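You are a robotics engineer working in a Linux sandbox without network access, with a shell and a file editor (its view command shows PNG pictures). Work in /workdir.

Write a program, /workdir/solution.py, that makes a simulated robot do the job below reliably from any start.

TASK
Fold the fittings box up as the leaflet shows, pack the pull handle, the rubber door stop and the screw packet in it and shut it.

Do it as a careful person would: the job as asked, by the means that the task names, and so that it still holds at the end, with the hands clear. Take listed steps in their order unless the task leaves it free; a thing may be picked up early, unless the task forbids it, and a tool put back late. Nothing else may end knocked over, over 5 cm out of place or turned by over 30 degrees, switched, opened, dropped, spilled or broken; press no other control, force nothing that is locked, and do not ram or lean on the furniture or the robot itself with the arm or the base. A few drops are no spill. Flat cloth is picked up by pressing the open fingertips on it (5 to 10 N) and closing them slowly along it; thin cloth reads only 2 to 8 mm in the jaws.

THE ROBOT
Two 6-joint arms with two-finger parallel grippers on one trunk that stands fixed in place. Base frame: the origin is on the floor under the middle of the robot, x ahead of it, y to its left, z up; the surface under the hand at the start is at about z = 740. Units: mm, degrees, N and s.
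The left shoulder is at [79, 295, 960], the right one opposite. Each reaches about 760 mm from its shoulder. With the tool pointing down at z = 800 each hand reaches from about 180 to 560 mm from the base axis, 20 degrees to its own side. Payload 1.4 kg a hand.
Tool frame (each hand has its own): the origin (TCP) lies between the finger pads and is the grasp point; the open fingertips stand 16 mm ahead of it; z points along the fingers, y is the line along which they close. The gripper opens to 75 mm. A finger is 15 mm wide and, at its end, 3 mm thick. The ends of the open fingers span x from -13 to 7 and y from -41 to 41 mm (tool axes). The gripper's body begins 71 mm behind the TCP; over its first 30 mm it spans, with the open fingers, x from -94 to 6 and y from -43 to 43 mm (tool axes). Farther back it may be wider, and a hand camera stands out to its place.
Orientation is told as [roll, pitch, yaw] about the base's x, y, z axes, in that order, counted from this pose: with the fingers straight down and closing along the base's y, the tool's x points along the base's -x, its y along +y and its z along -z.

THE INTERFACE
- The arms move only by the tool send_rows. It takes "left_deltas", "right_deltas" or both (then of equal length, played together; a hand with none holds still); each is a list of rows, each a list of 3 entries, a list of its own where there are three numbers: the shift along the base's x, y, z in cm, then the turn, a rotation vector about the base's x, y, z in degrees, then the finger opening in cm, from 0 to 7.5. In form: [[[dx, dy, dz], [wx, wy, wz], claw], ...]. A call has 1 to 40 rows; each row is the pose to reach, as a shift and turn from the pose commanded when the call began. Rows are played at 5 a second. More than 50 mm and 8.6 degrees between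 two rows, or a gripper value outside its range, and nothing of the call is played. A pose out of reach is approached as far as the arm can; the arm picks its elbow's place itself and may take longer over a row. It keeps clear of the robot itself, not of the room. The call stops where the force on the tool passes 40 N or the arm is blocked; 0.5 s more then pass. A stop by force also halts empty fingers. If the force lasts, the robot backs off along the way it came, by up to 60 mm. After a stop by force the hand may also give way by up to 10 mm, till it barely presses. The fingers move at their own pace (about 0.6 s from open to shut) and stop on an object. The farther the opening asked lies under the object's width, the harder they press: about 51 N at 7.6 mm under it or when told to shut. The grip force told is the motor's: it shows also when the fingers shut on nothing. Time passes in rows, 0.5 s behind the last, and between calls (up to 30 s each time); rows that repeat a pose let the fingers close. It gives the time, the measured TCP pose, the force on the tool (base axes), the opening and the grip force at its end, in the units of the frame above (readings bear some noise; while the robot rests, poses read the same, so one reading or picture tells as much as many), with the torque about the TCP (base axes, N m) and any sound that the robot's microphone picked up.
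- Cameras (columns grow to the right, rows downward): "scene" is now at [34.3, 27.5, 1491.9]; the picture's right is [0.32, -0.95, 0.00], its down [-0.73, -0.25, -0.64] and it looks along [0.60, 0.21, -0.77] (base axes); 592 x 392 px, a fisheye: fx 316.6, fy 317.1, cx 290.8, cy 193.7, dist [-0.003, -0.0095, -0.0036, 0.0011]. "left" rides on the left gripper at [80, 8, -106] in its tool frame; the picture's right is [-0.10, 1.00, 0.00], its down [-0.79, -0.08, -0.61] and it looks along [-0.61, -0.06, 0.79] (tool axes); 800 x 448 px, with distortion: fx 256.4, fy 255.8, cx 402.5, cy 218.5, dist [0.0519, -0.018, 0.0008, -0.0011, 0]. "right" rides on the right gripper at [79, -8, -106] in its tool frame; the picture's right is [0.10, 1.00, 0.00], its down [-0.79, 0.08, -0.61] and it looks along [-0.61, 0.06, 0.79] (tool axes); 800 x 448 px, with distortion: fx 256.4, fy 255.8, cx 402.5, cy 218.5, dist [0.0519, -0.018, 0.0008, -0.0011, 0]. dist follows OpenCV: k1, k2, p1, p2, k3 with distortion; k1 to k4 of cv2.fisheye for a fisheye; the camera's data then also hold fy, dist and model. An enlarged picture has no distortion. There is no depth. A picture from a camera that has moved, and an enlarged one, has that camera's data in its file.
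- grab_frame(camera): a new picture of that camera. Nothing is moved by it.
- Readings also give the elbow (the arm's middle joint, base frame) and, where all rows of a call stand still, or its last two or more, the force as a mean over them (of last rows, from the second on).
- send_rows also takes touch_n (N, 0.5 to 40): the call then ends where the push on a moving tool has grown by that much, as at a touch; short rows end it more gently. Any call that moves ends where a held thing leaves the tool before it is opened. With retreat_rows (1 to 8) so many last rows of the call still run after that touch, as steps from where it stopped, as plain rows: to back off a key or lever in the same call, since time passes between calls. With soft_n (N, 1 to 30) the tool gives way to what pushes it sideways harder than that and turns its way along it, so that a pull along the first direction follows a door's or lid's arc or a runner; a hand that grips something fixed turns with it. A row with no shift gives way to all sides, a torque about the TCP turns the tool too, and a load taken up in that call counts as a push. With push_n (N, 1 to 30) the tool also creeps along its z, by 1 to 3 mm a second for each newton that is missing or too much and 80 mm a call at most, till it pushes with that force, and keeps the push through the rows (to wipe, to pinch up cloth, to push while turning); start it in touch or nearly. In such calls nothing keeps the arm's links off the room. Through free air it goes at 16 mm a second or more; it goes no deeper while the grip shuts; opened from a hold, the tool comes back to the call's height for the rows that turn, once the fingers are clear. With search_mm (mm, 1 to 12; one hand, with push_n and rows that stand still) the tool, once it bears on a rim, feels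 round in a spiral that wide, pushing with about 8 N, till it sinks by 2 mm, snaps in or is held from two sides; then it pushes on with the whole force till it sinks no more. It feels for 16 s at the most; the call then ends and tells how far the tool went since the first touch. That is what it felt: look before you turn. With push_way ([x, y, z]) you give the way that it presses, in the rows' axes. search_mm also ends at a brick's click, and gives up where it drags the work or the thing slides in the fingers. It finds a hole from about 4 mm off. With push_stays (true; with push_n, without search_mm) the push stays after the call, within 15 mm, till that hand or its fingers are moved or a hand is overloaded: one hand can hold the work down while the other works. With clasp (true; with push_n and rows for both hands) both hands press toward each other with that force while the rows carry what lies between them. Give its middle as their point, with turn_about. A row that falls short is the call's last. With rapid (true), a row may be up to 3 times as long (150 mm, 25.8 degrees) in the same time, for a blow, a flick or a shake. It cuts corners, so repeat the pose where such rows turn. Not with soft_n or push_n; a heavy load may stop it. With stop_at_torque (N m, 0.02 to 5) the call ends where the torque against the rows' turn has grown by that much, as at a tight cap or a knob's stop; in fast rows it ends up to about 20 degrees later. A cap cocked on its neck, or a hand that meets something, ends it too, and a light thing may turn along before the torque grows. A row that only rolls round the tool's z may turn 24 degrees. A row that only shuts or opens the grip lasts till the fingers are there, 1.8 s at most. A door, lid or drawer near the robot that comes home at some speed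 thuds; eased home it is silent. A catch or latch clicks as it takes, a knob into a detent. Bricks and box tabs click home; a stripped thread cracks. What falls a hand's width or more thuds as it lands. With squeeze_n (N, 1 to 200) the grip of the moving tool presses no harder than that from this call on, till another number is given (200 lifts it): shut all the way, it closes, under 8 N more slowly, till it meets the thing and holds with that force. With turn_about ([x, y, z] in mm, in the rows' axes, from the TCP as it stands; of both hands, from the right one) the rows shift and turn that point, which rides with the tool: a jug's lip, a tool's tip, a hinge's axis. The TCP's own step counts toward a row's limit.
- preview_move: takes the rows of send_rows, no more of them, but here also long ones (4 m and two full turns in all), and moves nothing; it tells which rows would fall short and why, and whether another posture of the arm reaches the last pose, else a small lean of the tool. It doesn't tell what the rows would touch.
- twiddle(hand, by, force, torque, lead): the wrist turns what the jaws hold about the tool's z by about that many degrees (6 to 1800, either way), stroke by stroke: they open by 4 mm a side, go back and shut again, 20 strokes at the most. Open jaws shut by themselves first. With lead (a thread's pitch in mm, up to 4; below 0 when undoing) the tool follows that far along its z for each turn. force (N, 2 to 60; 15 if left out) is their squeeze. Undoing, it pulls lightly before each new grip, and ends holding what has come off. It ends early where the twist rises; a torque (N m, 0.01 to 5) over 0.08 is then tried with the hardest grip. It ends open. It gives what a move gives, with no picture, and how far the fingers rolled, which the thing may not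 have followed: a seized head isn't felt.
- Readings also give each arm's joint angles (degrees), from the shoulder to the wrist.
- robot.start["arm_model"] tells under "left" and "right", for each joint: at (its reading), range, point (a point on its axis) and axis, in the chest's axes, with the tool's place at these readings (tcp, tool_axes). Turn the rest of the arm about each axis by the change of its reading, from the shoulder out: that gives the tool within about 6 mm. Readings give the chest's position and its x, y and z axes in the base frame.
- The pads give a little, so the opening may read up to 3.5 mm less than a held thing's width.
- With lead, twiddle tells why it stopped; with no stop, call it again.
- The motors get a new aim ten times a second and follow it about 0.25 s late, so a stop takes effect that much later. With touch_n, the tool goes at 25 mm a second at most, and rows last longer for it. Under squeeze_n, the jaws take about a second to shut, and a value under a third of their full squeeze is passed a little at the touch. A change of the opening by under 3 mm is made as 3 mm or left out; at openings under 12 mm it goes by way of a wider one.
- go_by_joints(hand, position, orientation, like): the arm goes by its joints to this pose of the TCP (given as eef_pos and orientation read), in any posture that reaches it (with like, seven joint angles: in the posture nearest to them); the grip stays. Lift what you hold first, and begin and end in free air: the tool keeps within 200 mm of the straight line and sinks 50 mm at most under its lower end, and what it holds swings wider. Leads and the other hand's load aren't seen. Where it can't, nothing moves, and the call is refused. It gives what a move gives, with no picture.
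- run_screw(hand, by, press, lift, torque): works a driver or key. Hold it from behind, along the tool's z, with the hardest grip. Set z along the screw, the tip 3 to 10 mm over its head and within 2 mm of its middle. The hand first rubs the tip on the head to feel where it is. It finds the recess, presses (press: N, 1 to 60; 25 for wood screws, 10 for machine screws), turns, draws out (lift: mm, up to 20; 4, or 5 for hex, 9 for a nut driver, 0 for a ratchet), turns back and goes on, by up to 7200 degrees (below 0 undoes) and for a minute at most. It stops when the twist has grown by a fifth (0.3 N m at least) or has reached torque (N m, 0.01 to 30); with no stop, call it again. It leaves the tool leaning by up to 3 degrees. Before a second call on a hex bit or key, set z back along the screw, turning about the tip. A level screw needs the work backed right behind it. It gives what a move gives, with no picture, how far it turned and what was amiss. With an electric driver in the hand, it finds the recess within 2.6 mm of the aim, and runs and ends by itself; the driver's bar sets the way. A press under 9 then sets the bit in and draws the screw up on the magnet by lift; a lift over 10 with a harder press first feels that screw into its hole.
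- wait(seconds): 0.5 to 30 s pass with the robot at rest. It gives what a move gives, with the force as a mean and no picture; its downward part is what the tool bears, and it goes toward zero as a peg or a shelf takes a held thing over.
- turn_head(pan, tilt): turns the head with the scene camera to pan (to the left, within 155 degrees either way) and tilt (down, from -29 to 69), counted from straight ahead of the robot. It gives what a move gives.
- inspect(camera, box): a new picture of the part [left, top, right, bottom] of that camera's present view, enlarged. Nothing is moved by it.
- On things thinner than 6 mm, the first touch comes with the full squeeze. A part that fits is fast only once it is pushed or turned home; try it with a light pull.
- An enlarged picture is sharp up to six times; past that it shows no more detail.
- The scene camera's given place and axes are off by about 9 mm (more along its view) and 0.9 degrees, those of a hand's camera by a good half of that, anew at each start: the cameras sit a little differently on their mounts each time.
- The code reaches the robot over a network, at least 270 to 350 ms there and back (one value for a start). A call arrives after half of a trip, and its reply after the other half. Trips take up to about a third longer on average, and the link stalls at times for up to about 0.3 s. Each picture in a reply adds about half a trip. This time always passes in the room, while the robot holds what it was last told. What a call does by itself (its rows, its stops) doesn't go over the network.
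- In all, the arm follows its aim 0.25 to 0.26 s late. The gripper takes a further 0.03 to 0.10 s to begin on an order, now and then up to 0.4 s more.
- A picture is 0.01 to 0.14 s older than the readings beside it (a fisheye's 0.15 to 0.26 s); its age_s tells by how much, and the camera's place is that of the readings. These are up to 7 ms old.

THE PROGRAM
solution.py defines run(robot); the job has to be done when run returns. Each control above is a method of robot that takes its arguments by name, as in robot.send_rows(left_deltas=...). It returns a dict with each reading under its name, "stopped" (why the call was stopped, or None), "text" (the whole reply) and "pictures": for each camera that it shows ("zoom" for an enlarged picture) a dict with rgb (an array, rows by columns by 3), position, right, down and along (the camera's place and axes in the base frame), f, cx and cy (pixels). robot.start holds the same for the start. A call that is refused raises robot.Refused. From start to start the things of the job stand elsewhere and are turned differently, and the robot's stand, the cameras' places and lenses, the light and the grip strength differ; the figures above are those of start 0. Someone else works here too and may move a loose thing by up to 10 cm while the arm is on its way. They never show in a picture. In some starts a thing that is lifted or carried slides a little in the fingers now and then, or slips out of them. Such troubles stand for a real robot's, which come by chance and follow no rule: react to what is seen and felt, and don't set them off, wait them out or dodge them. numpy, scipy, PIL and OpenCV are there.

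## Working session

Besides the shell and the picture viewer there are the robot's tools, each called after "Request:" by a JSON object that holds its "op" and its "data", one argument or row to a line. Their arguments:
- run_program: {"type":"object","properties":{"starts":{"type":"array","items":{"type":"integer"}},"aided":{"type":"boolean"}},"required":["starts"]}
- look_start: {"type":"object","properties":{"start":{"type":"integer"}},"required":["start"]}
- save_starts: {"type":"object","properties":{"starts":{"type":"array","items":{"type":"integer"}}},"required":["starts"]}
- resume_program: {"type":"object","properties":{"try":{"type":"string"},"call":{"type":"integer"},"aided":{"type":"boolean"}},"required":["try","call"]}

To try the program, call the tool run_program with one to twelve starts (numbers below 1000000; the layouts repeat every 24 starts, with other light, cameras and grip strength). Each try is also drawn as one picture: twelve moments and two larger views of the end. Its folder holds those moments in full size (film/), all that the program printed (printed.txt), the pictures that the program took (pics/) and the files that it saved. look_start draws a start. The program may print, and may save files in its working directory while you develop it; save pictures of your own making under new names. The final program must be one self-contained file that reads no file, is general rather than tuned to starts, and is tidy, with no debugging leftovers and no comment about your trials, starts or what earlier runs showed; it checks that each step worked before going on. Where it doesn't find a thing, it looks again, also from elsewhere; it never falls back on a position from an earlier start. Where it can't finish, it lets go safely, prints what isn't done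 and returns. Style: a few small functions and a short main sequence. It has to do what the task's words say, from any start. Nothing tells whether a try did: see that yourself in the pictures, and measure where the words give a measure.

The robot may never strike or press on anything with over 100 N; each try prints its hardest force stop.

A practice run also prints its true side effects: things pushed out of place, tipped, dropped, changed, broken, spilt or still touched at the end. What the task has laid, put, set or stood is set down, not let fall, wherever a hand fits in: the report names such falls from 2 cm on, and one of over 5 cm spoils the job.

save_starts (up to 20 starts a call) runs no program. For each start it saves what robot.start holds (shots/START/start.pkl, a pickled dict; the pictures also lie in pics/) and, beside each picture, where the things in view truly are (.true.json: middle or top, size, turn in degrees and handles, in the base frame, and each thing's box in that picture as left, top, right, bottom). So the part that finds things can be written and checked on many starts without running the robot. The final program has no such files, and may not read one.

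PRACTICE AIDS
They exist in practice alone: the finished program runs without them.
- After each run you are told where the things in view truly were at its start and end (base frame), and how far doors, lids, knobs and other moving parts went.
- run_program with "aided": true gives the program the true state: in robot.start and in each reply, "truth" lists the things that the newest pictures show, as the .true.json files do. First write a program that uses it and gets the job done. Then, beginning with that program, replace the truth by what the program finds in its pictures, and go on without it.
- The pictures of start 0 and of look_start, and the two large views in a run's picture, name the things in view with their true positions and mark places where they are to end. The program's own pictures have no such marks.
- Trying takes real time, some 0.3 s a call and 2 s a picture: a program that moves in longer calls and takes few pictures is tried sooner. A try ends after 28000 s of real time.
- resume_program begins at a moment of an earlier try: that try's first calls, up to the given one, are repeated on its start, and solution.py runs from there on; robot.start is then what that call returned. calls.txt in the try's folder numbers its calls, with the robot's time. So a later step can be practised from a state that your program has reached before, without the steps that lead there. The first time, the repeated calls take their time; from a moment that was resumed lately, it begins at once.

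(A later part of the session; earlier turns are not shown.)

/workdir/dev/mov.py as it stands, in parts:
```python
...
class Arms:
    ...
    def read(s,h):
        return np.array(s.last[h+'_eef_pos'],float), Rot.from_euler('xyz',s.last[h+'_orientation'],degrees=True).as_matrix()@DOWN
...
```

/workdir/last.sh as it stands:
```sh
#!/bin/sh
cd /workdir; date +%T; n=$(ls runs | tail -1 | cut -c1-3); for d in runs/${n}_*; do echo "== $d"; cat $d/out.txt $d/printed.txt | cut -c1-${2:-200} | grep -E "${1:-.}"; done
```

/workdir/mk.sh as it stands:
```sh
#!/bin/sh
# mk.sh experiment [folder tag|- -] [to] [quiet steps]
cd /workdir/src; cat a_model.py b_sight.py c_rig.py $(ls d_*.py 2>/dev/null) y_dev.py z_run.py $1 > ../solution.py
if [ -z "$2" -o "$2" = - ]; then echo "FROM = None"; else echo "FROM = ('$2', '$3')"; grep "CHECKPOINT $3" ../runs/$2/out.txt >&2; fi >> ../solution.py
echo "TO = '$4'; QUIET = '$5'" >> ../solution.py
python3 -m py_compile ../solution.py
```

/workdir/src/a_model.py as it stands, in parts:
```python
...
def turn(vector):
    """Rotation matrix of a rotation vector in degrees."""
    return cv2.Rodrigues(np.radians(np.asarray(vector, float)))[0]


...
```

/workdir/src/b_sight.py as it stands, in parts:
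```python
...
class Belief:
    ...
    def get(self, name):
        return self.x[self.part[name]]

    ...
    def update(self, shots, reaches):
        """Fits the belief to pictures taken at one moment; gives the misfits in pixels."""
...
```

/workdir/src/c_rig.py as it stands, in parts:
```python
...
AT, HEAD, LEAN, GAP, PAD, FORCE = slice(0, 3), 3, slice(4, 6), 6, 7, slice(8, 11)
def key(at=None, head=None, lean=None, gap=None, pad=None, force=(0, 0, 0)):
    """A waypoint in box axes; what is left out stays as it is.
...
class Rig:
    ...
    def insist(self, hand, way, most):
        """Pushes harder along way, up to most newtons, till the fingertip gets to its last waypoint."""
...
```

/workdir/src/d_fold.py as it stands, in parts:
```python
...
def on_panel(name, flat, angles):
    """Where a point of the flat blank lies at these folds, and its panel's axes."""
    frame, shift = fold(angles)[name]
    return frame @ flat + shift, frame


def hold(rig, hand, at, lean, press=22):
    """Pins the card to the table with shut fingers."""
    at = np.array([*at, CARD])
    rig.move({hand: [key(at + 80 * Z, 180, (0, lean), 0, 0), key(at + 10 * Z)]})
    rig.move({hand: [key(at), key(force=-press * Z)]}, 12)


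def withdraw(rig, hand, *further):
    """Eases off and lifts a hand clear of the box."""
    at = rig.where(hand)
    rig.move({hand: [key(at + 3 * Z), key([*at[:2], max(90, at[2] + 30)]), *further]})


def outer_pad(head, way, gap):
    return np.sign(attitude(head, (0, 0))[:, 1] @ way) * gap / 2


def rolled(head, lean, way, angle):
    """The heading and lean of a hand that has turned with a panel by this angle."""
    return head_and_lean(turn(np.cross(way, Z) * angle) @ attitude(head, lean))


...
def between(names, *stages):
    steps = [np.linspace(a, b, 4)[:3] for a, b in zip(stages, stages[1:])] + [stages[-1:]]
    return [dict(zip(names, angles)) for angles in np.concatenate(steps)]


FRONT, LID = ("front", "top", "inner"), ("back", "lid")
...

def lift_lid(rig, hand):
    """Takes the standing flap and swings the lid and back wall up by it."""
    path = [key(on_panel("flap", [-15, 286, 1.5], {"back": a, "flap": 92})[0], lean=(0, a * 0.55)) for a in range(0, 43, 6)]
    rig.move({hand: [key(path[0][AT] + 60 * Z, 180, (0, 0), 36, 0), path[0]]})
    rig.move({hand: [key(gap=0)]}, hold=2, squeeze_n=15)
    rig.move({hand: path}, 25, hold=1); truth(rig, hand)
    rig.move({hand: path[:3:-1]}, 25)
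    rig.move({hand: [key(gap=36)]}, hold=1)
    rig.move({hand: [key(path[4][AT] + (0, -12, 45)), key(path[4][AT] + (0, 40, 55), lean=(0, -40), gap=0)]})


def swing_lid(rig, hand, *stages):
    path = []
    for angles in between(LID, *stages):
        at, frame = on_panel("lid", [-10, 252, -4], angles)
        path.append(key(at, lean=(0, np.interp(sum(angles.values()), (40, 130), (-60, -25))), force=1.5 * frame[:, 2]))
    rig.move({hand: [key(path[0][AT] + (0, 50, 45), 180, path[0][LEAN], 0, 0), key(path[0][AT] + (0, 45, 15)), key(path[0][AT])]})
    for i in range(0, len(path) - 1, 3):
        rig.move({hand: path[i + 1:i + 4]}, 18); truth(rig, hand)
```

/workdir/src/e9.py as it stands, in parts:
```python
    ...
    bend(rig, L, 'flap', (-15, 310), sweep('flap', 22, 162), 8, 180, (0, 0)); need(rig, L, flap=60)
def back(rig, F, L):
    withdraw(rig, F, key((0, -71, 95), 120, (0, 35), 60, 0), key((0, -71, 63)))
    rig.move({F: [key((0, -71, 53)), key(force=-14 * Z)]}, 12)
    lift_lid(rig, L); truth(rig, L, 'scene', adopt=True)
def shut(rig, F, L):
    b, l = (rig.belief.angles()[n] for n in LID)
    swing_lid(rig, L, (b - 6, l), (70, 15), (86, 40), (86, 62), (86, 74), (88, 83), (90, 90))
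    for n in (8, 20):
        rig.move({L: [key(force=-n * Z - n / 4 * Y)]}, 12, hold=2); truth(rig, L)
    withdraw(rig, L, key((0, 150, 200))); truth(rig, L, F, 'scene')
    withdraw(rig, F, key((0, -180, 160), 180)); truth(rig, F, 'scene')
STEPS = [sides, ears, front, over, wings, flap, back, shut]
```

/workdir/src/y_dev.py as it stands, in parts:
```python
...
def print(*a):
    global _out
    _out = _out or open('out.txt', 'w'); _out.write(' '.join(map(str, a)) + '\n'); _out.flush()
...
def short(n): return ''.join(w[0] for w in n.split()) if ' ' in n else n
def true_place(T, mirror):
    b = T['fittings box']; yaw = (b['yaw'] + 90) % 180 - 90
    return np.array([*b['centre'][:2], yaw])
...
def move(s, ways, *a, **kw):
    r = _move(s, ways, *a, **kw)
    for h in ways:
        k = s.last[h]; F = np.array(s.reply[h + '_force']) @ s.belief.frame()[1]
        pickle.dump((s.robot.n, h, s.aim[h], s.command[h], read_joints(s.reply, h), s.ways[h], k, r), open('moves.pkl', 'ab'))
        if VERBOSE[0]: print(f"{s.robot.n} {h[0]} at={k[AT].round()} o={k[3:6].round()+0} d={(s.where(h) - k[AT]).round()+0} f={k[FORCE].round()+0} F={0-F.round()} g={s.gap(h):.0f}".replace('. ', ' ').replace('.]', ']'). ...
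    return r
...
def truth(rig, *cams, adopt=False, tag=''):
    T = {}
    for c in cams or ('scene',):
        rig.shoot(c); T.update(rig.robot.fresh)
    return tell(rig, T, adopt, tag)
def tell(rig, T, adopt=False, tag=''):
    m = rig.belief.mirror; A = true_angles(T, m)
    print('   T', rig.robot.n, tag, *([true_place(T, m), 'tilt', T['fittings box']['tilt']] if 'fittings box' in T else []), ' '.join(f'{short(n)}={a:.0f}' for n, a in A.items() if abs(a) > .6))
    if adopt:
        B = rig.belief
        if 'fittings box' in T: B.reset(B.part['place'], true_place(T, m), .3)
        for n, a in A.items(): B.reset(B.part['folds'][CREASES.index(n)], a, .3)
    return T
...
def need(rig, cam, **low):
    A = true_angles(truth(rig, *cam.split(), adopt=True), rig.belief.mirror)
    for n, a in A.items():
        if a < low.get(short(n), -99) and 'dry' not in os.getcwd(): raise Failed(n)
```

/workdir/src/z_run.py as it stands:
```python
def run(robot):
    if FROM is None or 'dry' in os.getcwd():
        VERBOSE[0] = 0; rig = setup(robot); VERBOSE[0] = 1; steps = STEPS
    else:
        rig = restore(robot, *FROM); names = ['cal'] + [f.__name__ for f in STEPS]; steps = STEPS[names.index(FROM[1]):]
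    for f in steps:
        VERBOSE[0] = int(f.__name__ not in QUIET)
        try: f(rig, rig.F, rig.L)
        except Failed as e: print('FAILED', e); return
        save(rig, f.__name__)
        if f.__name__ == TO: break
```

View /workdir/m.png

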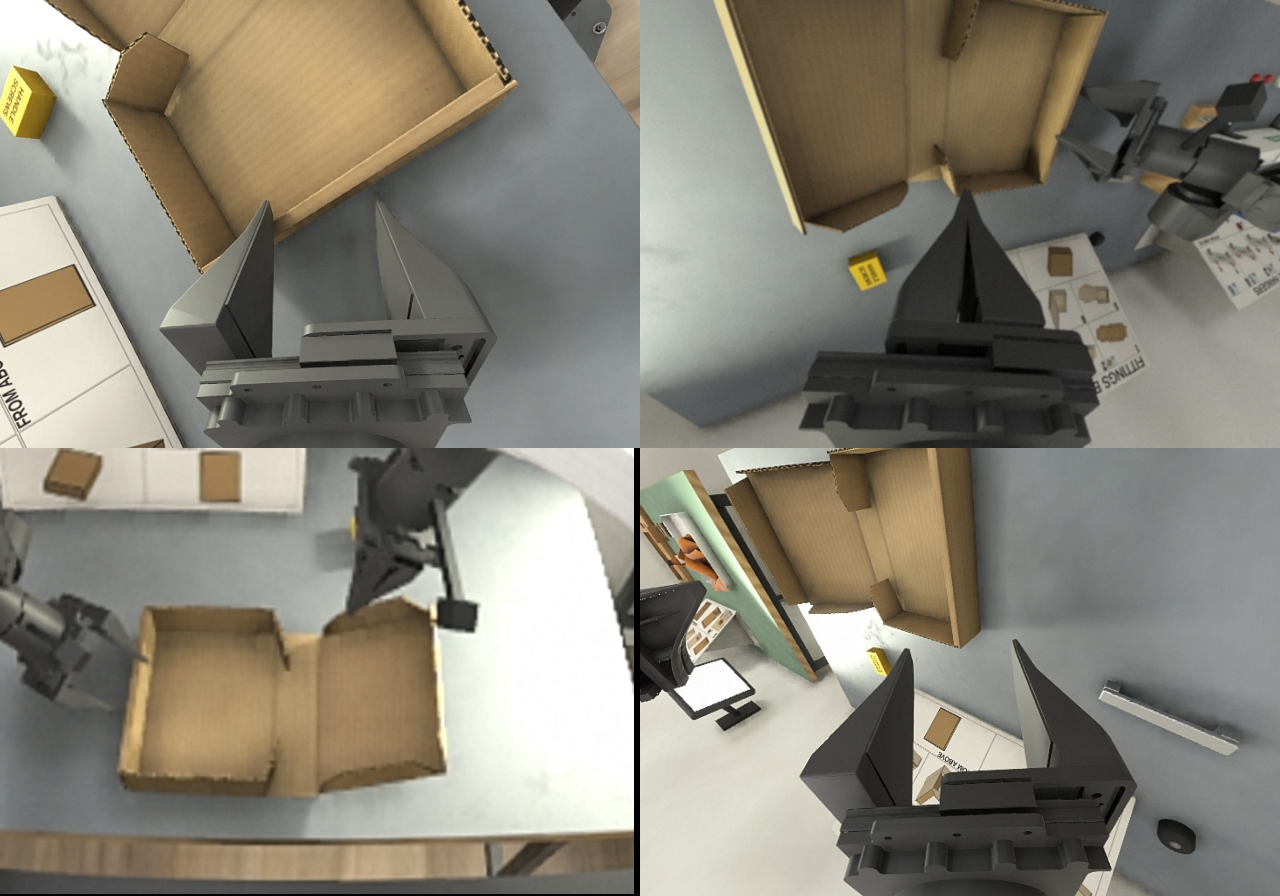

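```bash
cd /workdir && python3 - <<'E'
s=open('src/d_fold.py').read()
i=s.index('def lift_lid')
s=s[:i]+'''def lift_lid(rig, hand):
    """Takes the standing flap and tips the lid up by it, so that a finger fits under it."""
    path = [key(on_panel("flap", [-15, 286, 1.5], {"lid": a, "flap": 92})[0], lean=(0, a)) for a in range(0, 37, 6)]
    rig.move({hand: [key(path[0][AT] + 60 * Z, 180, (0, 0), 36, 0), path[0]]})
    rig.move({hand: [key(gap=0)]}, hold=2, squeeze_n=15)
    rig.move({hand: path}, 25, hold=1); truth(rig, hand)
    rig.move({hand: path[:2:-1]}, 25)
    rig.move({hand: [key(gap=36)]}, hold=1)
    rig.move({hand: [key(path[3][AT] + (0, -12, 45)), key(path[3][AT] + (0, 45, 45), lean=(0, -50), gap=0)]})


def raise_back(rig, hand):
    """Swings the lid up, slides down to its root and pushes the back wall upright."""
    stages = [(0, 3, 285), (0, 4, 250), (0, 25, 246), (0, 50, 240), (0, 70, 220), (0, 70, 170), (0, 66, 142),
              (20, 52, 138), (40, 45, 134), (60, 40, 128), (78, 35, 120), (95, 0, 116)]
    path = []
    for back, lid, v in stages:
        at, frame = on_panel("lid" if v > 126 else "back", [-10, v, -3], {"back": back, "lid": lid})
        path.append(key(at, force=back / 16 * turn(back * X) @ Z))
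    rig.move({hand: [key(path[0][AT], 180, (0, -52), 0, 0)]})
    for a, b in ((1, 5), (5, 7), (7, 10), (10, 12)):
        rig.move({hand: path[a:b]}, 18); truth(rig, hand)
    rig.insist(hand, -Y, 12); truth(rig, hand)
    rig.move({hand: [key((-10, 110, 40)), key((-10, 170, 60))]}, 18)


def shut_lid(rig, hand):
    """Cups the lid's crease with the open fingers and rolls it shut."""
    path = []
    for angles in between(LID, (45, 30), (80, 35), (90, 48), (90, 62), (90, 76), (90, 92)):
        low, back = on_panel("back", [-10, 114, 0], angles)
        high, lid = on_panel("lid", [-10, 125.6 + 68 - 10 * np.cos(np.radians(angles["lid"])), 0], angles)
        span = high - low
        path.append(key(high, lean=(0, -min(55, np.degrees(np.arctan2(span[2], -span[1])))), force=3 * lid[:, 2] + 3 * back[:, 2]))
    rig.move({hand: [key(path[0][AT] + 25 * Y, 180, path[0][LEAN], 72, outer_pad(180, -Y, 72)), key(path[0][AT])]})
    for i in range(0, len(path) - 1, 3):
        rig.move({hand: path[i + 1:i + 4]}, 18); truth(rig, hand, rig.F)
'''
open('src/d_fold.py','w').write(s)
s=open('src/e9.py').read()
i=s.index('def back(')
s=s[:i]+'''def back(rig, F, L):
    withdraw(rig, F); hold(rig, F, (-15, 30), 42)
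    lift_lid(rig, L); truth(rig, L, adopt=True)
    raise_back(rig, L); truth(rig, L, 'scene', adopt=True)
def shut(rig, F, L):
    withdraw(rig, F, key((0, -71, 95), 92, (0, 35), 60, 0), key((0, -71, 63)))
    rig.move({F: [key((0, -71, 53)), key(force=-14 * Z)]}, 12)
    shut_lid(rig, L)
    for n in (8, 20):
        rig.move({L: [key(force=-n * Z - 5 * Y)]}, 12, hold=2); truth(rig, L, F)
    withdraw(rig, L, key((0, 150, 200))); truth(rig, L, F, 'scene')
    withdraw(rig, F, key((0, -180, 160), 180)); truth(rig, F, 'scene')
STEPS = [sides, ears, front, over, wings, flap, back, shut]
'''
open('src/e9.py','w').write(s)
s=open('src/y_dev.py').read()
s=s.replace('''    print('   T', rig.robot.n, tag, *([true_place(T, m), 'tilt', T['fittings box']['tilt']] if 'fittings box' in T else []), ' '.join(f'{short(n)}={a:.0f}' for n, a in A.items() if abs(a) > .6))
''','''    N = {short(n): a for n, a in A.items()}
    if 'fittings box' in T: N.update(zip(('x', 'y', 'yaw', 'tilt'), [*true_place(T, m), T['fittings box']['tilt']]))
    N = {n: a for n, a in N.items() if abs(a - TOLD.get(n, 0)) > 1.2}; TOLD.update(N)
    print('   T', rig.robot.n, tag, ' '.join(f'{n}={a:.0f}' for n, a in N.items()))
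''').replace("def tell(","TOLD = {}\ndef tell(")
open('src/y_dev.py','w').write(s)
E
./mk.sh e9.py 040_start18 flap x "wings flap"; python3 dry.py | grep -v CHECK
```

```text
CHECKPOINT flap 168
```

Request:
{"op": "resume_program", "data": {
  "try": "040_start18",
  "call": 168,
  "aided": true
}}

```text
start 18: the program ran to its end; ended at 498 s after 55 calls; force stops 0; side effects: none; picture: runs/041_start18/film.png
truly, at the start (base frame, mm): fittings box middle [418.0, 125.0, 741.0], turned 176.0 degrees; pull handle middle [531.0, 391.0, 750.0], turned -100.0 degrees; fittings box inside top [417.0, 123.0, 743.0], turned 176.0 degrees; rubber door stop middle [724.0, 457.0, 750.0], turned -167.0 degrees; screw packet middle [626.0, -102.0, 750.0], turned 10.0 degrees; fittings box right lid wing middle [288.0, -67.0, 741.0], turned to 0.0 degrees (shut 90.0, open 0.0); fittings box right back ear middle [285.0, 33.0, 741.0], turned to 0.0 degrees (shut 90.0, open 0.0); fittings box lid middle [404.0, -72.0, 741.0], turned to 0.0 degrees (shut 90.0, open 0.0); fittings box back wall middle [410.0, 24.0, 741.0], turned to -0.0 degrees (shut 90.0, open 0.0); fittings box right side middle [292.0, 133.0, 741.0], turned to 0.0 degrees (shut 90.0, open 0.0); fittings box lid flap middle [397.0, -163.0, 741.0], turned to 0.0 degrees (shut 90.0, open 0.0); hanger screw middle [420.0, 553.0, 762.0], turned 0.0 degrees; hanger screw middle [420.0, 578.0, 762.0], turned 0.0 degrees; hanger screw middle [420.0, 603.0, 762.0], turned 0.0 degrees; screw block middle [420.0, 590.0, 750.0], turned -90.0 degrees; hanger screw middle [420.0, 628.0, 762.0], turned 0.0 degrees
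truly, at the end (base frame, mm): fittings box middle [386.0, 99.0, 742.0], turned 179.0 degrees; pull handle middle [531.0, 391.0, 750.0], turned -100.0 degrees; fittings box inside top [386.0, 97.0, 743.0], turned 179.0 degrees; rubber door stop middle [724.0, 457.0, 750.0], turned -167.0 degrees; screw packet middle [626.0, -102.0, 750.0], turned 10.0 degrees; fittings box wall top middle [387.0, 172.0, 791.0], turned to 79.3 degrees (shut 90.0, open 0.0); fittings box front wall middle [387.0, 176.0, 766.0], turned to 89.5 degrees (shut 90.0, open 0.0); fittings box inner wall middle [387.0, 169.0, 768.0], turned to 99.7 degrees (shut 90.0, open 0.0); fittings box lid flap middle [379.0, -167.0, 771.0], turned to 92.7 degrees (shut 90.0, open 0.0); fittings box right front ear middle [315.0, 174.0, 766.0], turned to 89.6 degrees (shut 90.0, open 0.0); fittings box lid middle [381.0, -98.0, 746.0], turned to 4.0 degrees (shut 90.0, open 0.0); fittings box left lid wing middle [477.0, -102.0, 765.0], turned to 92.8 degrees (shut 90.0, open 0.0); fittings box right lid wing middle [284.0, -98.0, 765.0], turned to 91.1 degrees (shut 90.0, open 0.0); fittings box left back ear middle [460.0, 15.0, 767.0], turned to 71.9 degrees (shut 90.0, open 0.0); fittings box back wall middle [383.0, -2.0, 742.0], turned to -0.0 degrees (shut 90.0, open 0.0); fittings box right back ear middle [309.0, 21.0, 766.0], turned to 76.7 degrees (shut 90.0, open 0.0)
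truly, parts that move: fittings box right lid wing turns from 90 (shut) to 0 (open) degrees: 0 at the start, 0 to 169.2 on the way, 91.1 at the end; fittings box right back ear turns from 90 (shut) to 0 (open) degrees: 0 at the start, 0 to 76.9 on the way, 76.7 at the end; fittings box lid turns from 90 (shut) to 0 (open) degrees: 0 at the start, 0 to 18.3 on the way, 4 at the end; fittings box back wall turns from 90 (shut) to 0 (open) degrees: -0 at the start, -0.1 to 11.8 on the way, -0 at the end; fittings box right side turns from 90 (shut) to 0 (open) degrees: 0 at the start, 0 to 90.1 on the way, 89.7 at the end; fittings box lid flap turns from 90 (shut) to 0 (open) degrees: 0 at the start, 0 to 172 on the way, 92.7 at the end; fittings box inner wall turns from 90 (shut) to 0 (open) degrees: 24.7 at the start, 24.7 to 109.6 on the way, 99.7 at the end; fittings box left back ear turns from 90 (shut) to 0 (open) degrees: 71.9 at the start, 71.8 to 72 on the way, 71.9 at the end
```

```bash
cd /workdir && ./last.sh
```

```text
12:25:56
== runs/041_start18
169 l at=-18 26 90 o=180 0 25 d=0 -1 2 f=0 0 0 F=0 -1 3 g=1
170 l at=-15 30 13 o=180 0 42 d=-2 0 -1 f=0 0 0 F=1 0 -2 g=1
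171 l at=-15 30 3 o=180 0 42 d=-4 -3 -6 f=0 0 -22 F=3 -2 -25 g=0
172 r at=-15 268 19 o=180 0 0 d=-1 1 0 f=0 0 0 F=0 0 -3 g=43
173 r at=-15 268 19 o=180 0 0 d=1 0 0 f=0 0 0 F=4 -2 -1 g=18
174 r at=-15 230 99 o=180 0 36 d=0 7 0 f=0 0 0 F=4 -7 0 g=2
   T 175  front=90 inner=100 back=12 lid=18 flap=98 fs=89 fbe=72 ns=90 nfe=90 nbe=77 nw=91 x=386 y=98
176 r at=-15 256 62 o=180 0 18 d=1 3 0 f=0 0 0 F=-4 2 2 g=2
177 r at=-15 256 62 o=180 0 18 d=1 -1 -1 f=0 0 0 F=-4 2 1 g=36
178 r at=-15 301 107 o=180 0 -50 d=-1 0 -1 f=0 0 0 F=4 2 0 g=0
   T 179  top=79 back=-0 flap=93 ffe=90
180 r at=-10 285 5 o=180 0 -52 d=1 0 -1 f=0 0 0 F=4 0 -3 g=0
181 r at=-10 162 89 o=180 0 -52 d=3 0 0 f=0 0 0 F=-1 0 0 g=0
   T 182  lid=4
183 r at=-10 136 15 o=180 0 -52 d=-2 1 0 f=0 0 0 F=2 -2 -2 g=0
   T 184  fw=93
185 r at=-10 105 47 o=180 0 -52 d=2 -11 13 f=0 -3 2 F=1 -1 2 g=0
   T 186  
187 r at=-10 78 41 o=180 0 -52 d=-1 -14 11 f=0 -6 -1 F=3 -2 -2 g=0
   T 188  
   T 189  
190 r at=-10 170 60 o=180 0 -52 d=0 0 1 f=0 0 0 F=-4 1 3 g=0
   T 192  
CHECKPOINT back 192
193 l at=0 -71 63 o=92 0 35 d=-1 -1 -1 f=0 0 0 F=0 1 -1 g=60
194 l at=0 -71 53 o=92 0 35 d=-2 -1 -2 f=0 0 -14 F=1 1 -16 g=59
195 r at=-10 128 93 o=180 0 -55 d=0 0 2 f=0 0 0 F=2 -1 -2 g=72
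196 r at=-10 61 105 o=180 0 -55 d=-4 -8 6 f=0 -6 -1 F=3 -2 -2 g=72
   T 198  ffe=91 y=100
199 r at=-10 32 93 o=180 0 -49 d=-1 -9 1 f=0 -5 -2 F=3 -2 0 g=72
   T 201  
202 r at=-10 21 82 o=180 0 -37 d=-3 -7 -3 f=0 -4 -3 F=5 -4 -1 g=72
   T 204  
205 r at=-10 13 68 o=180 0 -24 d=-2 -9 -3 f=0 -4 -3 F=5 -4 0 g=72
   T 207  
208 r at=-10 8 50 o=180 0 -9 d=0 -11 -5 f=0 -3 -3 F=5 -5 -1 g=72
   T 210  
211 r at=-10 8 50 o=180 0 -9 d=1 -10 -4 f=0 -5 -8 F=-1 0 1 g=72
   T 213  
214 r at=-10 8 50 o=180 0 -9 d=4 11 -31 f=0 -5 -20 F=-1 1 -2 g=72
   T 216  
217 r at=0 150 200 o=180 0 -9 d=-1 1 1 f=0 0 0 F=1 1 3 g=72
   T 220  
221 l at=0 -180 160 o=180 0 35 d=1 0 1 f=0 0 0 F=0 -1 2 g=60
   T 223  
CHECKPOINT shut 223
```

```bash
cd /workdir && python3 - <<'E'
s=open('src/d_fold.py').read()
i=s.index('def lift_lid'); j=s.index('def raise_back')
s=s[:i]+'''def lift_lid(rig, hand):
    """Takes the standing flap and tips the lid up by it, so that a finger fits under it."""
    path = [key(on_panel("flap", [-30, 286, 1.5], {"back": min(a / 2, 12), "lid": a - min(a / 2, 12), "flap": 92})[0],
                *rolled(180, (20, 0), Y, a * 0.9)) for a in range(0, 57, 8)]
    rig.move({hand: [key(path[0][AT] + 60 * Z, 180, (20, 0), 36, 0), path[0]]})
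    rig.move({hand: [key(gap=0)]}, hold=5, squeeze_n=20)
    rig.move({hand: path}, 30, hold=1); truth(rig, hand)
    rig.move({hand: path[:2:-1]}, 30)
    rig.move({hand: [key(gap=36)]}, hold=1)
    rig.move({hand: [key(path[3][AT] + (0, -15, 45)), key(path[3][AT] + (0, 50, 45), 180, (0, -50), 0)]})


'''+s[j:]
s=s.replace("[(0, 3, 285), (0, 4, 250), (0, 25, 246)","[(0, 6, 290), (0, 8, 250), (0, 25, 246)")
open('src/d_fold.py','w').write(s)
s=open('src/e9.py').read()
s=s.replace("lift_lid(rig, L); truth(rig, L, adopt=True)","lift_lid(rig, L); need(rig, L + ' scene', lid=8)").replace("raise_back(rig, L); truth(rig, L, 'scene', adopt=True)","raise_back(rig, L); need(rig, L + ' scene', back=25)")
open('src/e9.py','w').write(s)
E
./mk.sh e9.py 040_start18 flap x "wings flap"; python3 dry.py | grep -v CHECK
```

```text
CLIP 154 left [-51.9  52.1  66.6  91.9 -46.3 -55.5]
CLOSE 154 8
CLIP 156 left [-51.   48.1  68.8  91.7 -44.  -53.4]
CHECKPOINT flap 168
```

Request:
{"op": "resume_program", "data": {
  "try": "040_start18",
  "call": 168,
  "aided": true
}}

```text
start 18: the program ran to its end; ended at 506 s after 61 calls; force stops 0; side effects: none; picture: runs/042_start18/film.png
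truly, at the start (base frame, mm): fittings box middle [418.0, 125.0, 741.0], turned 176.0 degrees; pull handle middle [531.0, 391.0, 750.0], turned -100.0 degrees; fittings box inside top [417.0, 123.0, 743.0], turned 176.0 degrees; rubber door stop middle [724.0, 457.0, 750.0], turned -167.0 degrees; screw packet middle [626.0, -102.0, 750.0], turned 10.0 degrees; fittings box right lid wing middle [288.0, -67.0, 741.0], turned to 0.0 degrees (shut 90.0, open 0.0); fittings box right back ear middle [285.0, 33.0, 741.0], turned to 0.0 degrees (shut 90.0, open 0.0); fittings box lid middle [404.0, -72.0, 741.0], turned to 0.0 degrees (shut 90.0, open 0.0); fittings box back wall middle [410.0, 24.0, 741.0], turned to -0.0 degrees (shut 90.0, open 0.0); fittings box right side middle [292.0, 133.0, 741.0], turned to 0.0 degrees (shut 90.0, open 0.0); fittings box lid flap middle [397.0, -163.0, 741.0], turned to 0.0 degrees (shut 90.0, open 0.0); hanger screw middle [420.0, 553.0, 762.0], turned 0.0 degrees; hanger screw middle [420.0, 578.0, 762.0], turned 0.0 degrees; hanger screw middle [420.0, 603.0, 762.0], turned 0.0 degrees; screw block middle [420.0, 590.0, 750.0], turned -90.0 degrees; hanger screw middle [420.0, 628.0, 762.0], turned 0.0 degrees
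truly, at the end (base frame, mm): fittings box middle [394.0, 114.0, 741.0], turned -179.0 degrees; pull handle middle [531.0, 391.0, 750.0], turned -100.0 degrees; fittings box inside top [394.0, 112.0, 743.0], turned -179.0 degrees; rubber door stop middle [724.0, 457.0, 750.0], turned -167.0 degrees; screw packet middle [626.0, -102.0, 750.0], turned 10.0 degrees; fittings box lid flap middle [395.0, 56.0, 915.0], turned to 91.4 degrees (shut 90.0, open 0.0); fittings box lid middle [396.0, 21.0, 850.0], turned to 51.0 degrees (shut 90.0, open 0.0); fittings box right lid wing middle [299.0, 38.0, 849.0], turned to 90.4 degrees (shut 90.0, open 0.0); fittings box left lid wing middle [492.0, 42.0, 849.0], turned to 91.6 degrees (shut 90.0, open 0.0); fittings box wall top middle [393.0, 187.0, 791.0], turned to 79.7 degrees (shut 90.0, open 0.0); fittings box front wall middle [393.0, 191.0, 766.0], turned to 89.5 degrees (shut 90.0, open 0.0); fittings box inner wall middle [393.0, 183.0, 768.0], turned to 99.4 degrees (shut 90.0, open 0.0); fittings box back wall middle [396.0, 22.0, 761.0], turned to 51.0 degrees (shut 90.0, open 0.0); fittings box right back ear middle [321.0, 38.0, 766.0], turned to 86.5 degrees (shut 90.0, open 0.0); fittings box left back ear middle [470.0, 40.0, 767.0], turned to 86.0 degrees (shut 90.0, open 0.0); fittings box right side middle [292.0, 112.0, 766.0], turned to 89.3 degrees (shut 90.0, open 0.0)
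truly, parts that move: fittings box right lid wing turns from 90 (shut) to 0 (open) degrees: 0 at the start, 0 to 104.2 on the way, 90.4 at the end; fittings box right back ear turns from 90 (shut) to 0 (open) degrees: 0 at the start, 0 to 146.3 on the way, 86.5 at the end; fittings box lid turns from 90 (shut) to 0 (open) degrees: 0 at the start, 0 to 90.3 on the way, 51 at the end; fittings box back wall turns from 90 (shut) to 0 (open) degrees: -0 at the start, -0 to 90.5 on the way, 51 at the end; fittings box right side turns from 90 (shut) to 0 (open) degrees: 0 at the start, 0 to 90.1 on the way, 89.3 at the end; fittings box lid flap turns from 90 (shut) to 0 (open) degrees: 0 at the start, 0 to 92.7 on the way, 91.4 at the end; fittings box inner wall turns from 90 (shut) to 0 (open) degrees: 100.2 at the start, 99.4 to 100.2 on the way, 99.4 at the end; fittings box front wall turns from 90 (shut) to 0 (open) degrees: 89.5 at the start, 89.4 to 90 on the way, 89.5 at the end
```

```bash
cd /workdir && ./last.sh
```

```text
12:28:52
== runs/042_start18
169 l at=-18 26 90 o=180 0 25 d=0 -2 2 f=0 0 0 F=0 0 3 g=1
170 l at=-15 30 13 o=180 0 42 d=-2 0 -1 f=0 0 0 F=0 0 -2 g=1
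171 l at=-15 30 3 o=180 0 42 d=-5 -3 -6 f=0 0 -22 F=3 -3 -25 g=0
172 r at=-30 268 19 o=180 20 0 d=-4 1 -1 f=0 0 0 F=-1 0 -2 g=36
173 r at=-30 268 19 o=180 20 0 d=-1 1 0 f=0 0 0 F=3 -1 -1 g=7
CLIP 174 right [53.7 54.1 62.5 92.6 47.3 57.3]
CLOSE 174 -1
174 r at=-30 190 139 o=171 23 48 d=21 -6 -7 f=0 0 0 F=8 -16 -7 g=3
   T 175  front=90 top=80 inner=100 lid=56 flap=84 fs=89 fbe=72 fw=93 ns=90 nfe=90 nbe=77 nw=91 x=393 y=107 yaw=3
CLIP 176 right [53.7 50.1 64.6 92.5 45.  57.3]
176 r at=-30 247 86 o=176 20 21 d=11 -6 3 f=0 0 0 F=-4 4 0 g=2
177 r at=-30 247 86 o=176 20 21 d=-1 1 -1 f=0 0 0 F=0 1 -2 g=36
178 r at=-30 297 131 o=180 0 -50 d=-1 2 -1 f=0 0 0 F=5 2 -1 g=0
   T 180  lid=24 flap=82 x=391 y=104 yaw=0
181 r at=-10 290 14 o=180 0 -52 d=-1 2 -1 f=0 0 0 F=4 0 -3 g=0
182 r at=-10 162 89 o=180 0 -52 d=0 6 0 f=0 0 0 F=-1 -2 0 g=0
   T 183  back=10 lid=55
184 r at=-10 136 15 o=180 0 -52 d=-4 5 -1 f=0 0 0 F=3 -2 -3 g=0
   T 185  back=7 lid=53
186 r at=-10 105 47 o=180 0 -52 d=-1 19 -18 f=0 -3 2 F=1 -9 6 g=0
   T 187  back=14 lid=78
188 r at=-10 78 41 o=180 0 -52 d=5 28 -4 f=0 -6 -1 F=4 -21 -8 g=0
   T 189  back=16 lid=90 fbe=92 nbe=90 x=393 y=114
190 r at=-10 78 41 o=180 0 -52 d=5 27 -3 f=0 -9 -1 F=4 -24 -9 g=0
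191 r at=-10 78 41 o=180 0 -52 d=5 3 16 f=0 -12 -1 F=2 -12 -6 g=0
192 r at=-10 78 41 o=180 0 -52 d=4 -23 27 f=0 -13 -1 F=-1 -5 -3 g=0
   T 193  back=86 lid=45 fbe=89 nbe=89
194 r at=-10 170 60 o=180 0 -52 d=0 0 1 f=0 0 0 F=-4 2 3 g=0
   T 196  back=40 lid=49 flap=91 fbe=84 nbe=85
CHECKPOINT back 196
197 l at=0 -71 63 o=92 0 35 d=0 -1 0 f=0 0 0 F=1 1 -3 g=60
198 l at=0 -71 53 o=92 0 35 d=-2 -4 -4 f=0 0 -14 F=1 2 -18 g=59
199 r at=-10 128 93 o=180 0 -55 d=-2 3 0 f=0 0 0 F=4 -1 -3 g=72
200 r at=-10 61 105 o=180 0 -55 d=-7 -4 7 f=0 -6 -1 F=8 -8 -4 g=72
   T 202  back=62 lid=61 fbe=92 nbe=91
203 r at=-10 32 93 o=180 0 -49 d=-5 -7 19 f=0 -5 -2 F=4 -7 -7 g=72
   T 205  back=90 lid=66 fbe=90 fw=92
206 r at=-10 21 82 o=180 0 -37 d=-4 -8 20 f=0 -4 -3 F=5 -6 -9 g=72
   T 208  
209 r at=-10 13 68 o=180 0 -24 d=-4 -9 21 f=0 -4 -3 F=4 -6 -9 g=72
   T 211  
212 r at=-10 8 50 o=180 0 -9 d=-6 -6 36 f=0 -3 -3 F=5 -10 -11 g=72
   T 214  
215 r at=-10 8 50 o=180 0 -9 d=-6 -7 34 f=0 -5 -8 F=2 -8 -19 g=72
   T 217  
218 r at=-10 8 50 o=180 0 -9 d=-10 -4 24 f=0 -5 -20 F=0 -8 -29 g=72
   T 220  lid=67 flap=88 nbe=90
NOTE 221 ["right hand out of reach, approached as far as the arm can: row 6 (row 6: the arm can't take that pose from this posture; short by 14.0 mm and 0.0 degrees)"]
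222 r at=0 150 200 o=180 0 -9 d=-2 -177 21 f=0 0 0 F=-1 0 -1 g=72
   T 225  back=51 lid=51 flap=91 fbe=86 nbe=86
NOTE 226 ['left hand out of reach, approached as far as the arm can: row 20 (row 20: joint 4 at its end (1 is at the shoulder); short by 5.0 mm and 2.0 degrees)']
227 l at=0 -180 160 o=180 0 35 d=27 40 35 f=0 0 0 F=-1 0 0 g=60
   T 229  
CHECKPOINT shut 229
```

```bash
cd /workdir && python3 - <<'E'
s=open('src/d_fold.py').read()
i=s.index('def shut_lid')
s=s[:i]+'''def shut_lid(rig, hand):
    """Swings the lid down with the back wall leaning back, so that the flap clears the front wall."""
    path = []
    for angles in between(LID, (36, 42), (62, 55), (74, 66), (78, 80), (82, 88), (86, 93)):
        at, frame = on_panel("lid", [-10, 225, -3], angles)
        path.append(key(at, lean=(0, np.interp(sum(angles.values()), (80, 180), (-45, -20))), force=1.5 * frame[:, 2]))
    rig.move({hand: [key(path[0][AT] + 35 * Y, 180, path[0][LEAN], 0, 0), key(path[0][AT])]})
    for i in range(0, len(path) - 1, 3):
        rig.move({hand: path[i + 1:i + 4]}, 18); truth(rig, rig.F)
'''
open('src/d_fold.py','w').write(s)
s=open('src/e9.py').read()
s=s.replace("withdraw(rig, L, key((0, 150, 200)))","withdraw(rig, L, key((0, 60, 130), lean=(10, -40)), key((0, 200, 130)))").replace("key((0, -180, 160), 180)","key((0, -180, 110), 180, (0, 20))").replace("for n in (8, 20):","for n in (8, 16, 28):")
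open('src/e9.py','w').write(s)
E
./mk.sh e9.py 042_start18 back x "wings flap"
```

```text
CHECKPOINT back 196
```

Request:
{"op": "resume_program", "data": {
  "try": "042_start18",
  "call": 196,
  "aided": true
}}

```text
start 18: the program ran to its end; ended at 508 s after 30 calls; force stops 1, the hardest at 44 N; side effects: none; picture: runs/043_start18/film.png
truly, at the start (base frame, mm): fittings box middle [418.0, 125.0, 741.0], turned 176.0 degrees; pull handle middle [531.0, 391.0, 750.0], turned -100.0 degrees; fittings box inside top [417.0, 123.0, 743.0], turned 176.0 degrees; rubber door stop middle [724.0, 457.0, 750.0], turned -167.0 degrees; screw packet middle [626.0, -102.0, 750.0], turned 10.0 degrees; fittings box right lid wing middle [288.0, -67.0, 741.0], turned to 0.0 degrees (shut 90.0, open 0.0); fittings box right back ear middle [285.0, 33.0, 741.0], turned to 0.0 degrees (shut 90.0, open 0.0); fittings box lid middle [404.0, -72.0, 741.0], turned to 0.0 degrees (shut 90.0, open 0.0); fittings box back wall middle [410.0, 24.0, 741.0], turned to -0.0 degrees (shut 90.0, open 0.0); fittings box right side middle [292.0, 133.0, 741.0], turned to 0.0 degrees (shut 90.0, open 0.0); fittings box lid flap middle [397.0, -163.0, 741.0], turned to 0.0 degrees (shut 90.0, open 0.0); hanger screw middle [420.0, 553.0, 762.0], turned 0.0 degrees; hanger screw middle [420.0, 578.0, 762.0], turned 0.0 degrees; hanger screw middle [420.0, 603.0, 762.0], turned 0.0 degrees; screw block middle [420.0, 590.0, 750.0], turned -90.0 degrees; hanger screw middle [420.0, 628.0, 762.0], turned 0.0 degrees
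truly, at the end (base frame, mm): fittings box middle [393.0, 113.0, 741.0], turned -179.0 degrees; pull handle middle [531.0, 391.0, 750.0], turned -100.0 degrees; fittings box inside top [393.0, 112.0, 743.0], turned -179.0 degrees; rubber door stop middle [724.0, 457.0, 750.0], turned -167.0 degrees; screw packet middle [626.0, -102.0, 750.0], turned 10.0 degrees; fittings box lid middle [395.0, 0.0, 845.0], turned to 49.4 degrees (shut 90.0, open 0.0); fittings box lid flap middle [395.0, 20.0, 916.0], turned to 91.4 degrees (shut 90.0, open 0.0); fittings box wall top middle [392.0, 187.0, 791.0], turned to 79.7 degrees (shut 90.0, open 0.0); fittings box front wall middle [392.0, 190.0, 766.0], turned to 89.5 degrees (shut 90.0, open 0.0); fittings box right lid wing middle [297.0, 16.0, 848.0], turned to 87.4 degrees (shut 90.0, open 0.0); fittings box inner wall middle [392.0, 183.0, 768.0], turned to 99.3 degrees (shut 90.0, open 0.0); fittings box left lid wing middle [493.0, 20.0, 848.0], turned to 87.2 degrees (shut 90.0, open 0.0); fittings box back wall middle [395.0, 18.0, 758.0], turned to 40.5 degrees (shut 90.0, open 0.0); fittings box right back ear middle [321.0, 37.0, 766.0], turned to 86.6 degrees (shut 90.0, open 0.0); fittings box left back ear middle [469.0, 40.0, 766.0], turned to 86.3 degrees (shut 90.0, open 0.0); fittings box left side middle [495.0, 115.0, 766.0], turned to 90.1 degrees (shut 90.0, open 0.0)
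truly, parts that move: fittings box right lid wing turns from 90 (shut) to 0 (open) degrees: 0 at the start, 0 to 104.2 on the way, 87.4 at the end; fittings box right back ear turns from 90 (shut) to 0 (open) degrees: 0 at the start, 0 to 146.3 on the way, 86.6 at the end; fittings box lid turns from 90 (shut) to 0 (open) degrees: 0 at the start, 0 to 90.3 on the way, 49.4 at the end; fittings box back wall turns from 90 (shut) to 0 (open) degrees: -0 at the start, -0 to 86 on the way, 40.5 at the end; fittings box right side turns from 90 (shut) to 0 (open) degrees: 0 at the start, 0 to 90.3 on the way, 90.3 at the end; fittings box lid flap turns from 90 (shut) to 0 (open) degrees: 0 at the start, 0 to 92.7 on the way, 91.4 at the end; fittings box inner wall turns from 90 (shut) to 0 (open) degrees: 100.2 at the start, 99.3 to 100.2 on the way, 99.3 at the end; fittings box front wall turns from 90 (shut) to 0 (open) degrees: 89.5 at the start, 89.5 to 90.5 on the way, 89.5 at the end
```

```bash
cd /workdir && ./last.sh
```

```text
12:33:01
== runs/043_start18
197 l at=0 -71 63 o=92 0 35 d=-1 -1 0 f=0 0 0 F=0 0 -2 g=60
198 l at=0 -71 53 o=92 0 35 d=-3 -2 -3 f=0 0 -14 F=0 2 -17 g=59
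199 r at=-10 141 127 o=180 0 -45 d=0 3 2 f=0 0 0 F=4 -3 0 g=0
200 r at=-10 58 135 o=180 0 -36 d=-2 -2 2 f=0 -1 -1 F=4 -4 0 g=0
   T 201  front=90 top=80 inner=99 back=56 lid=63 flap=91 fs=89 fw=92 ns=89 nbe=87 nw=91 x=394 y=114
202 r at=-10 17 116 o=180 0 -30 d=-3 29 19 f=0 -1 -1 F=6 -14 -10 g=0
   T 203  back=59 nbe=96
204 r at=-10 -4 91 o=180 0 -26 d=-3 43 43 f=0 -1 -1 F=3 -18 -18 g=0
   T 205  back=62 fw=91 nbe=108 nw=88
206 r at=-10 -14 72 o=180 0 -22 d=-3 48 60 f=0 0 -1 F=3 -19 -24 g=0
   T 207  back=65 lid=61 nbe=117 nw=87
208 r at=-10 -19 57 o=180 0 -20 d=-4 50 74 f=0 0 -1 F=4 -20 -28 g=0
   T 209  back=67 fw=90 nbe=125 nw=85
210 r at=-10 -19 57 o=180 0 -20 d=-6 45 66 f=0 -5 -8 F=-1 -19 -34 g=0
   T 212  back=70 lid=59 fbe=141 nbe=134
NOTE 213 ['stopped in row 2 (right hand): the force on the tool passed its limit at 44 N (the readings are from after the stop); the commanded pose is now the measured one']
214 l at=0 -71 53 o=92 0 35 d=-3 -2 -4 f=0 0 -14 F=5 3 -21 g=59
214 r at=-10 -19 57 o=180 0 -20 d=-3 45 78 f=0 0 0 F=4 -5 -2 g=0
   T 216  back=73 lid=57 nbe=136
217 r at=-13 25 133 o=183 -3 -18 d=-3 1 -18 f=0 -5 -28 F=1 -7 -30 g=0
   T 219  back=75 fbe=146 nbe=138 nw=86
220 r at=0 200 130 o=183 10 -40 d=-3 -4 -13 f=0 0 0 F=-5 2 1 g=0
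   T 223  back=41 lid=50 fs=90 fbe=86 nbe=87 nw=87
224 l at=0 -180 110 o=180 0 20 d=0 -1 -4 f=0 0 0 F=-1 0 3 g=60
   T 226  fw=87
CHECKPOINT shut 226
```

```bash
cd /workdir && ls && ls src && wc -l src/*.py && cat src/mk.sh src/last.sh
```

```text
__pycache__
coll.py
dev
dry.py
fr.py
last.sh
lay.py
m.png
m0.png
m1.png
mk.sh
mont.py
mv.py
off.py
pics
runs
shots
solution.py
src
start0
summ.py
t1.py
a_model.py
b_sight.py
c_rig.py
d_fold.py
e13.py
e9.py
y_dev.py
z_run.py
  169 src/a_model.py
  185 src/b_sight.py
  168 src/c_rig.py
  147 src/d_fold.py
   21 src/e13.py
   44 src/e9.py
  126 src/y_dev.py
   11 src/z_run.py
  871 totalcat: src/mk.sh: No such file or directory
cat: src/last.sh: No such file or directory
```

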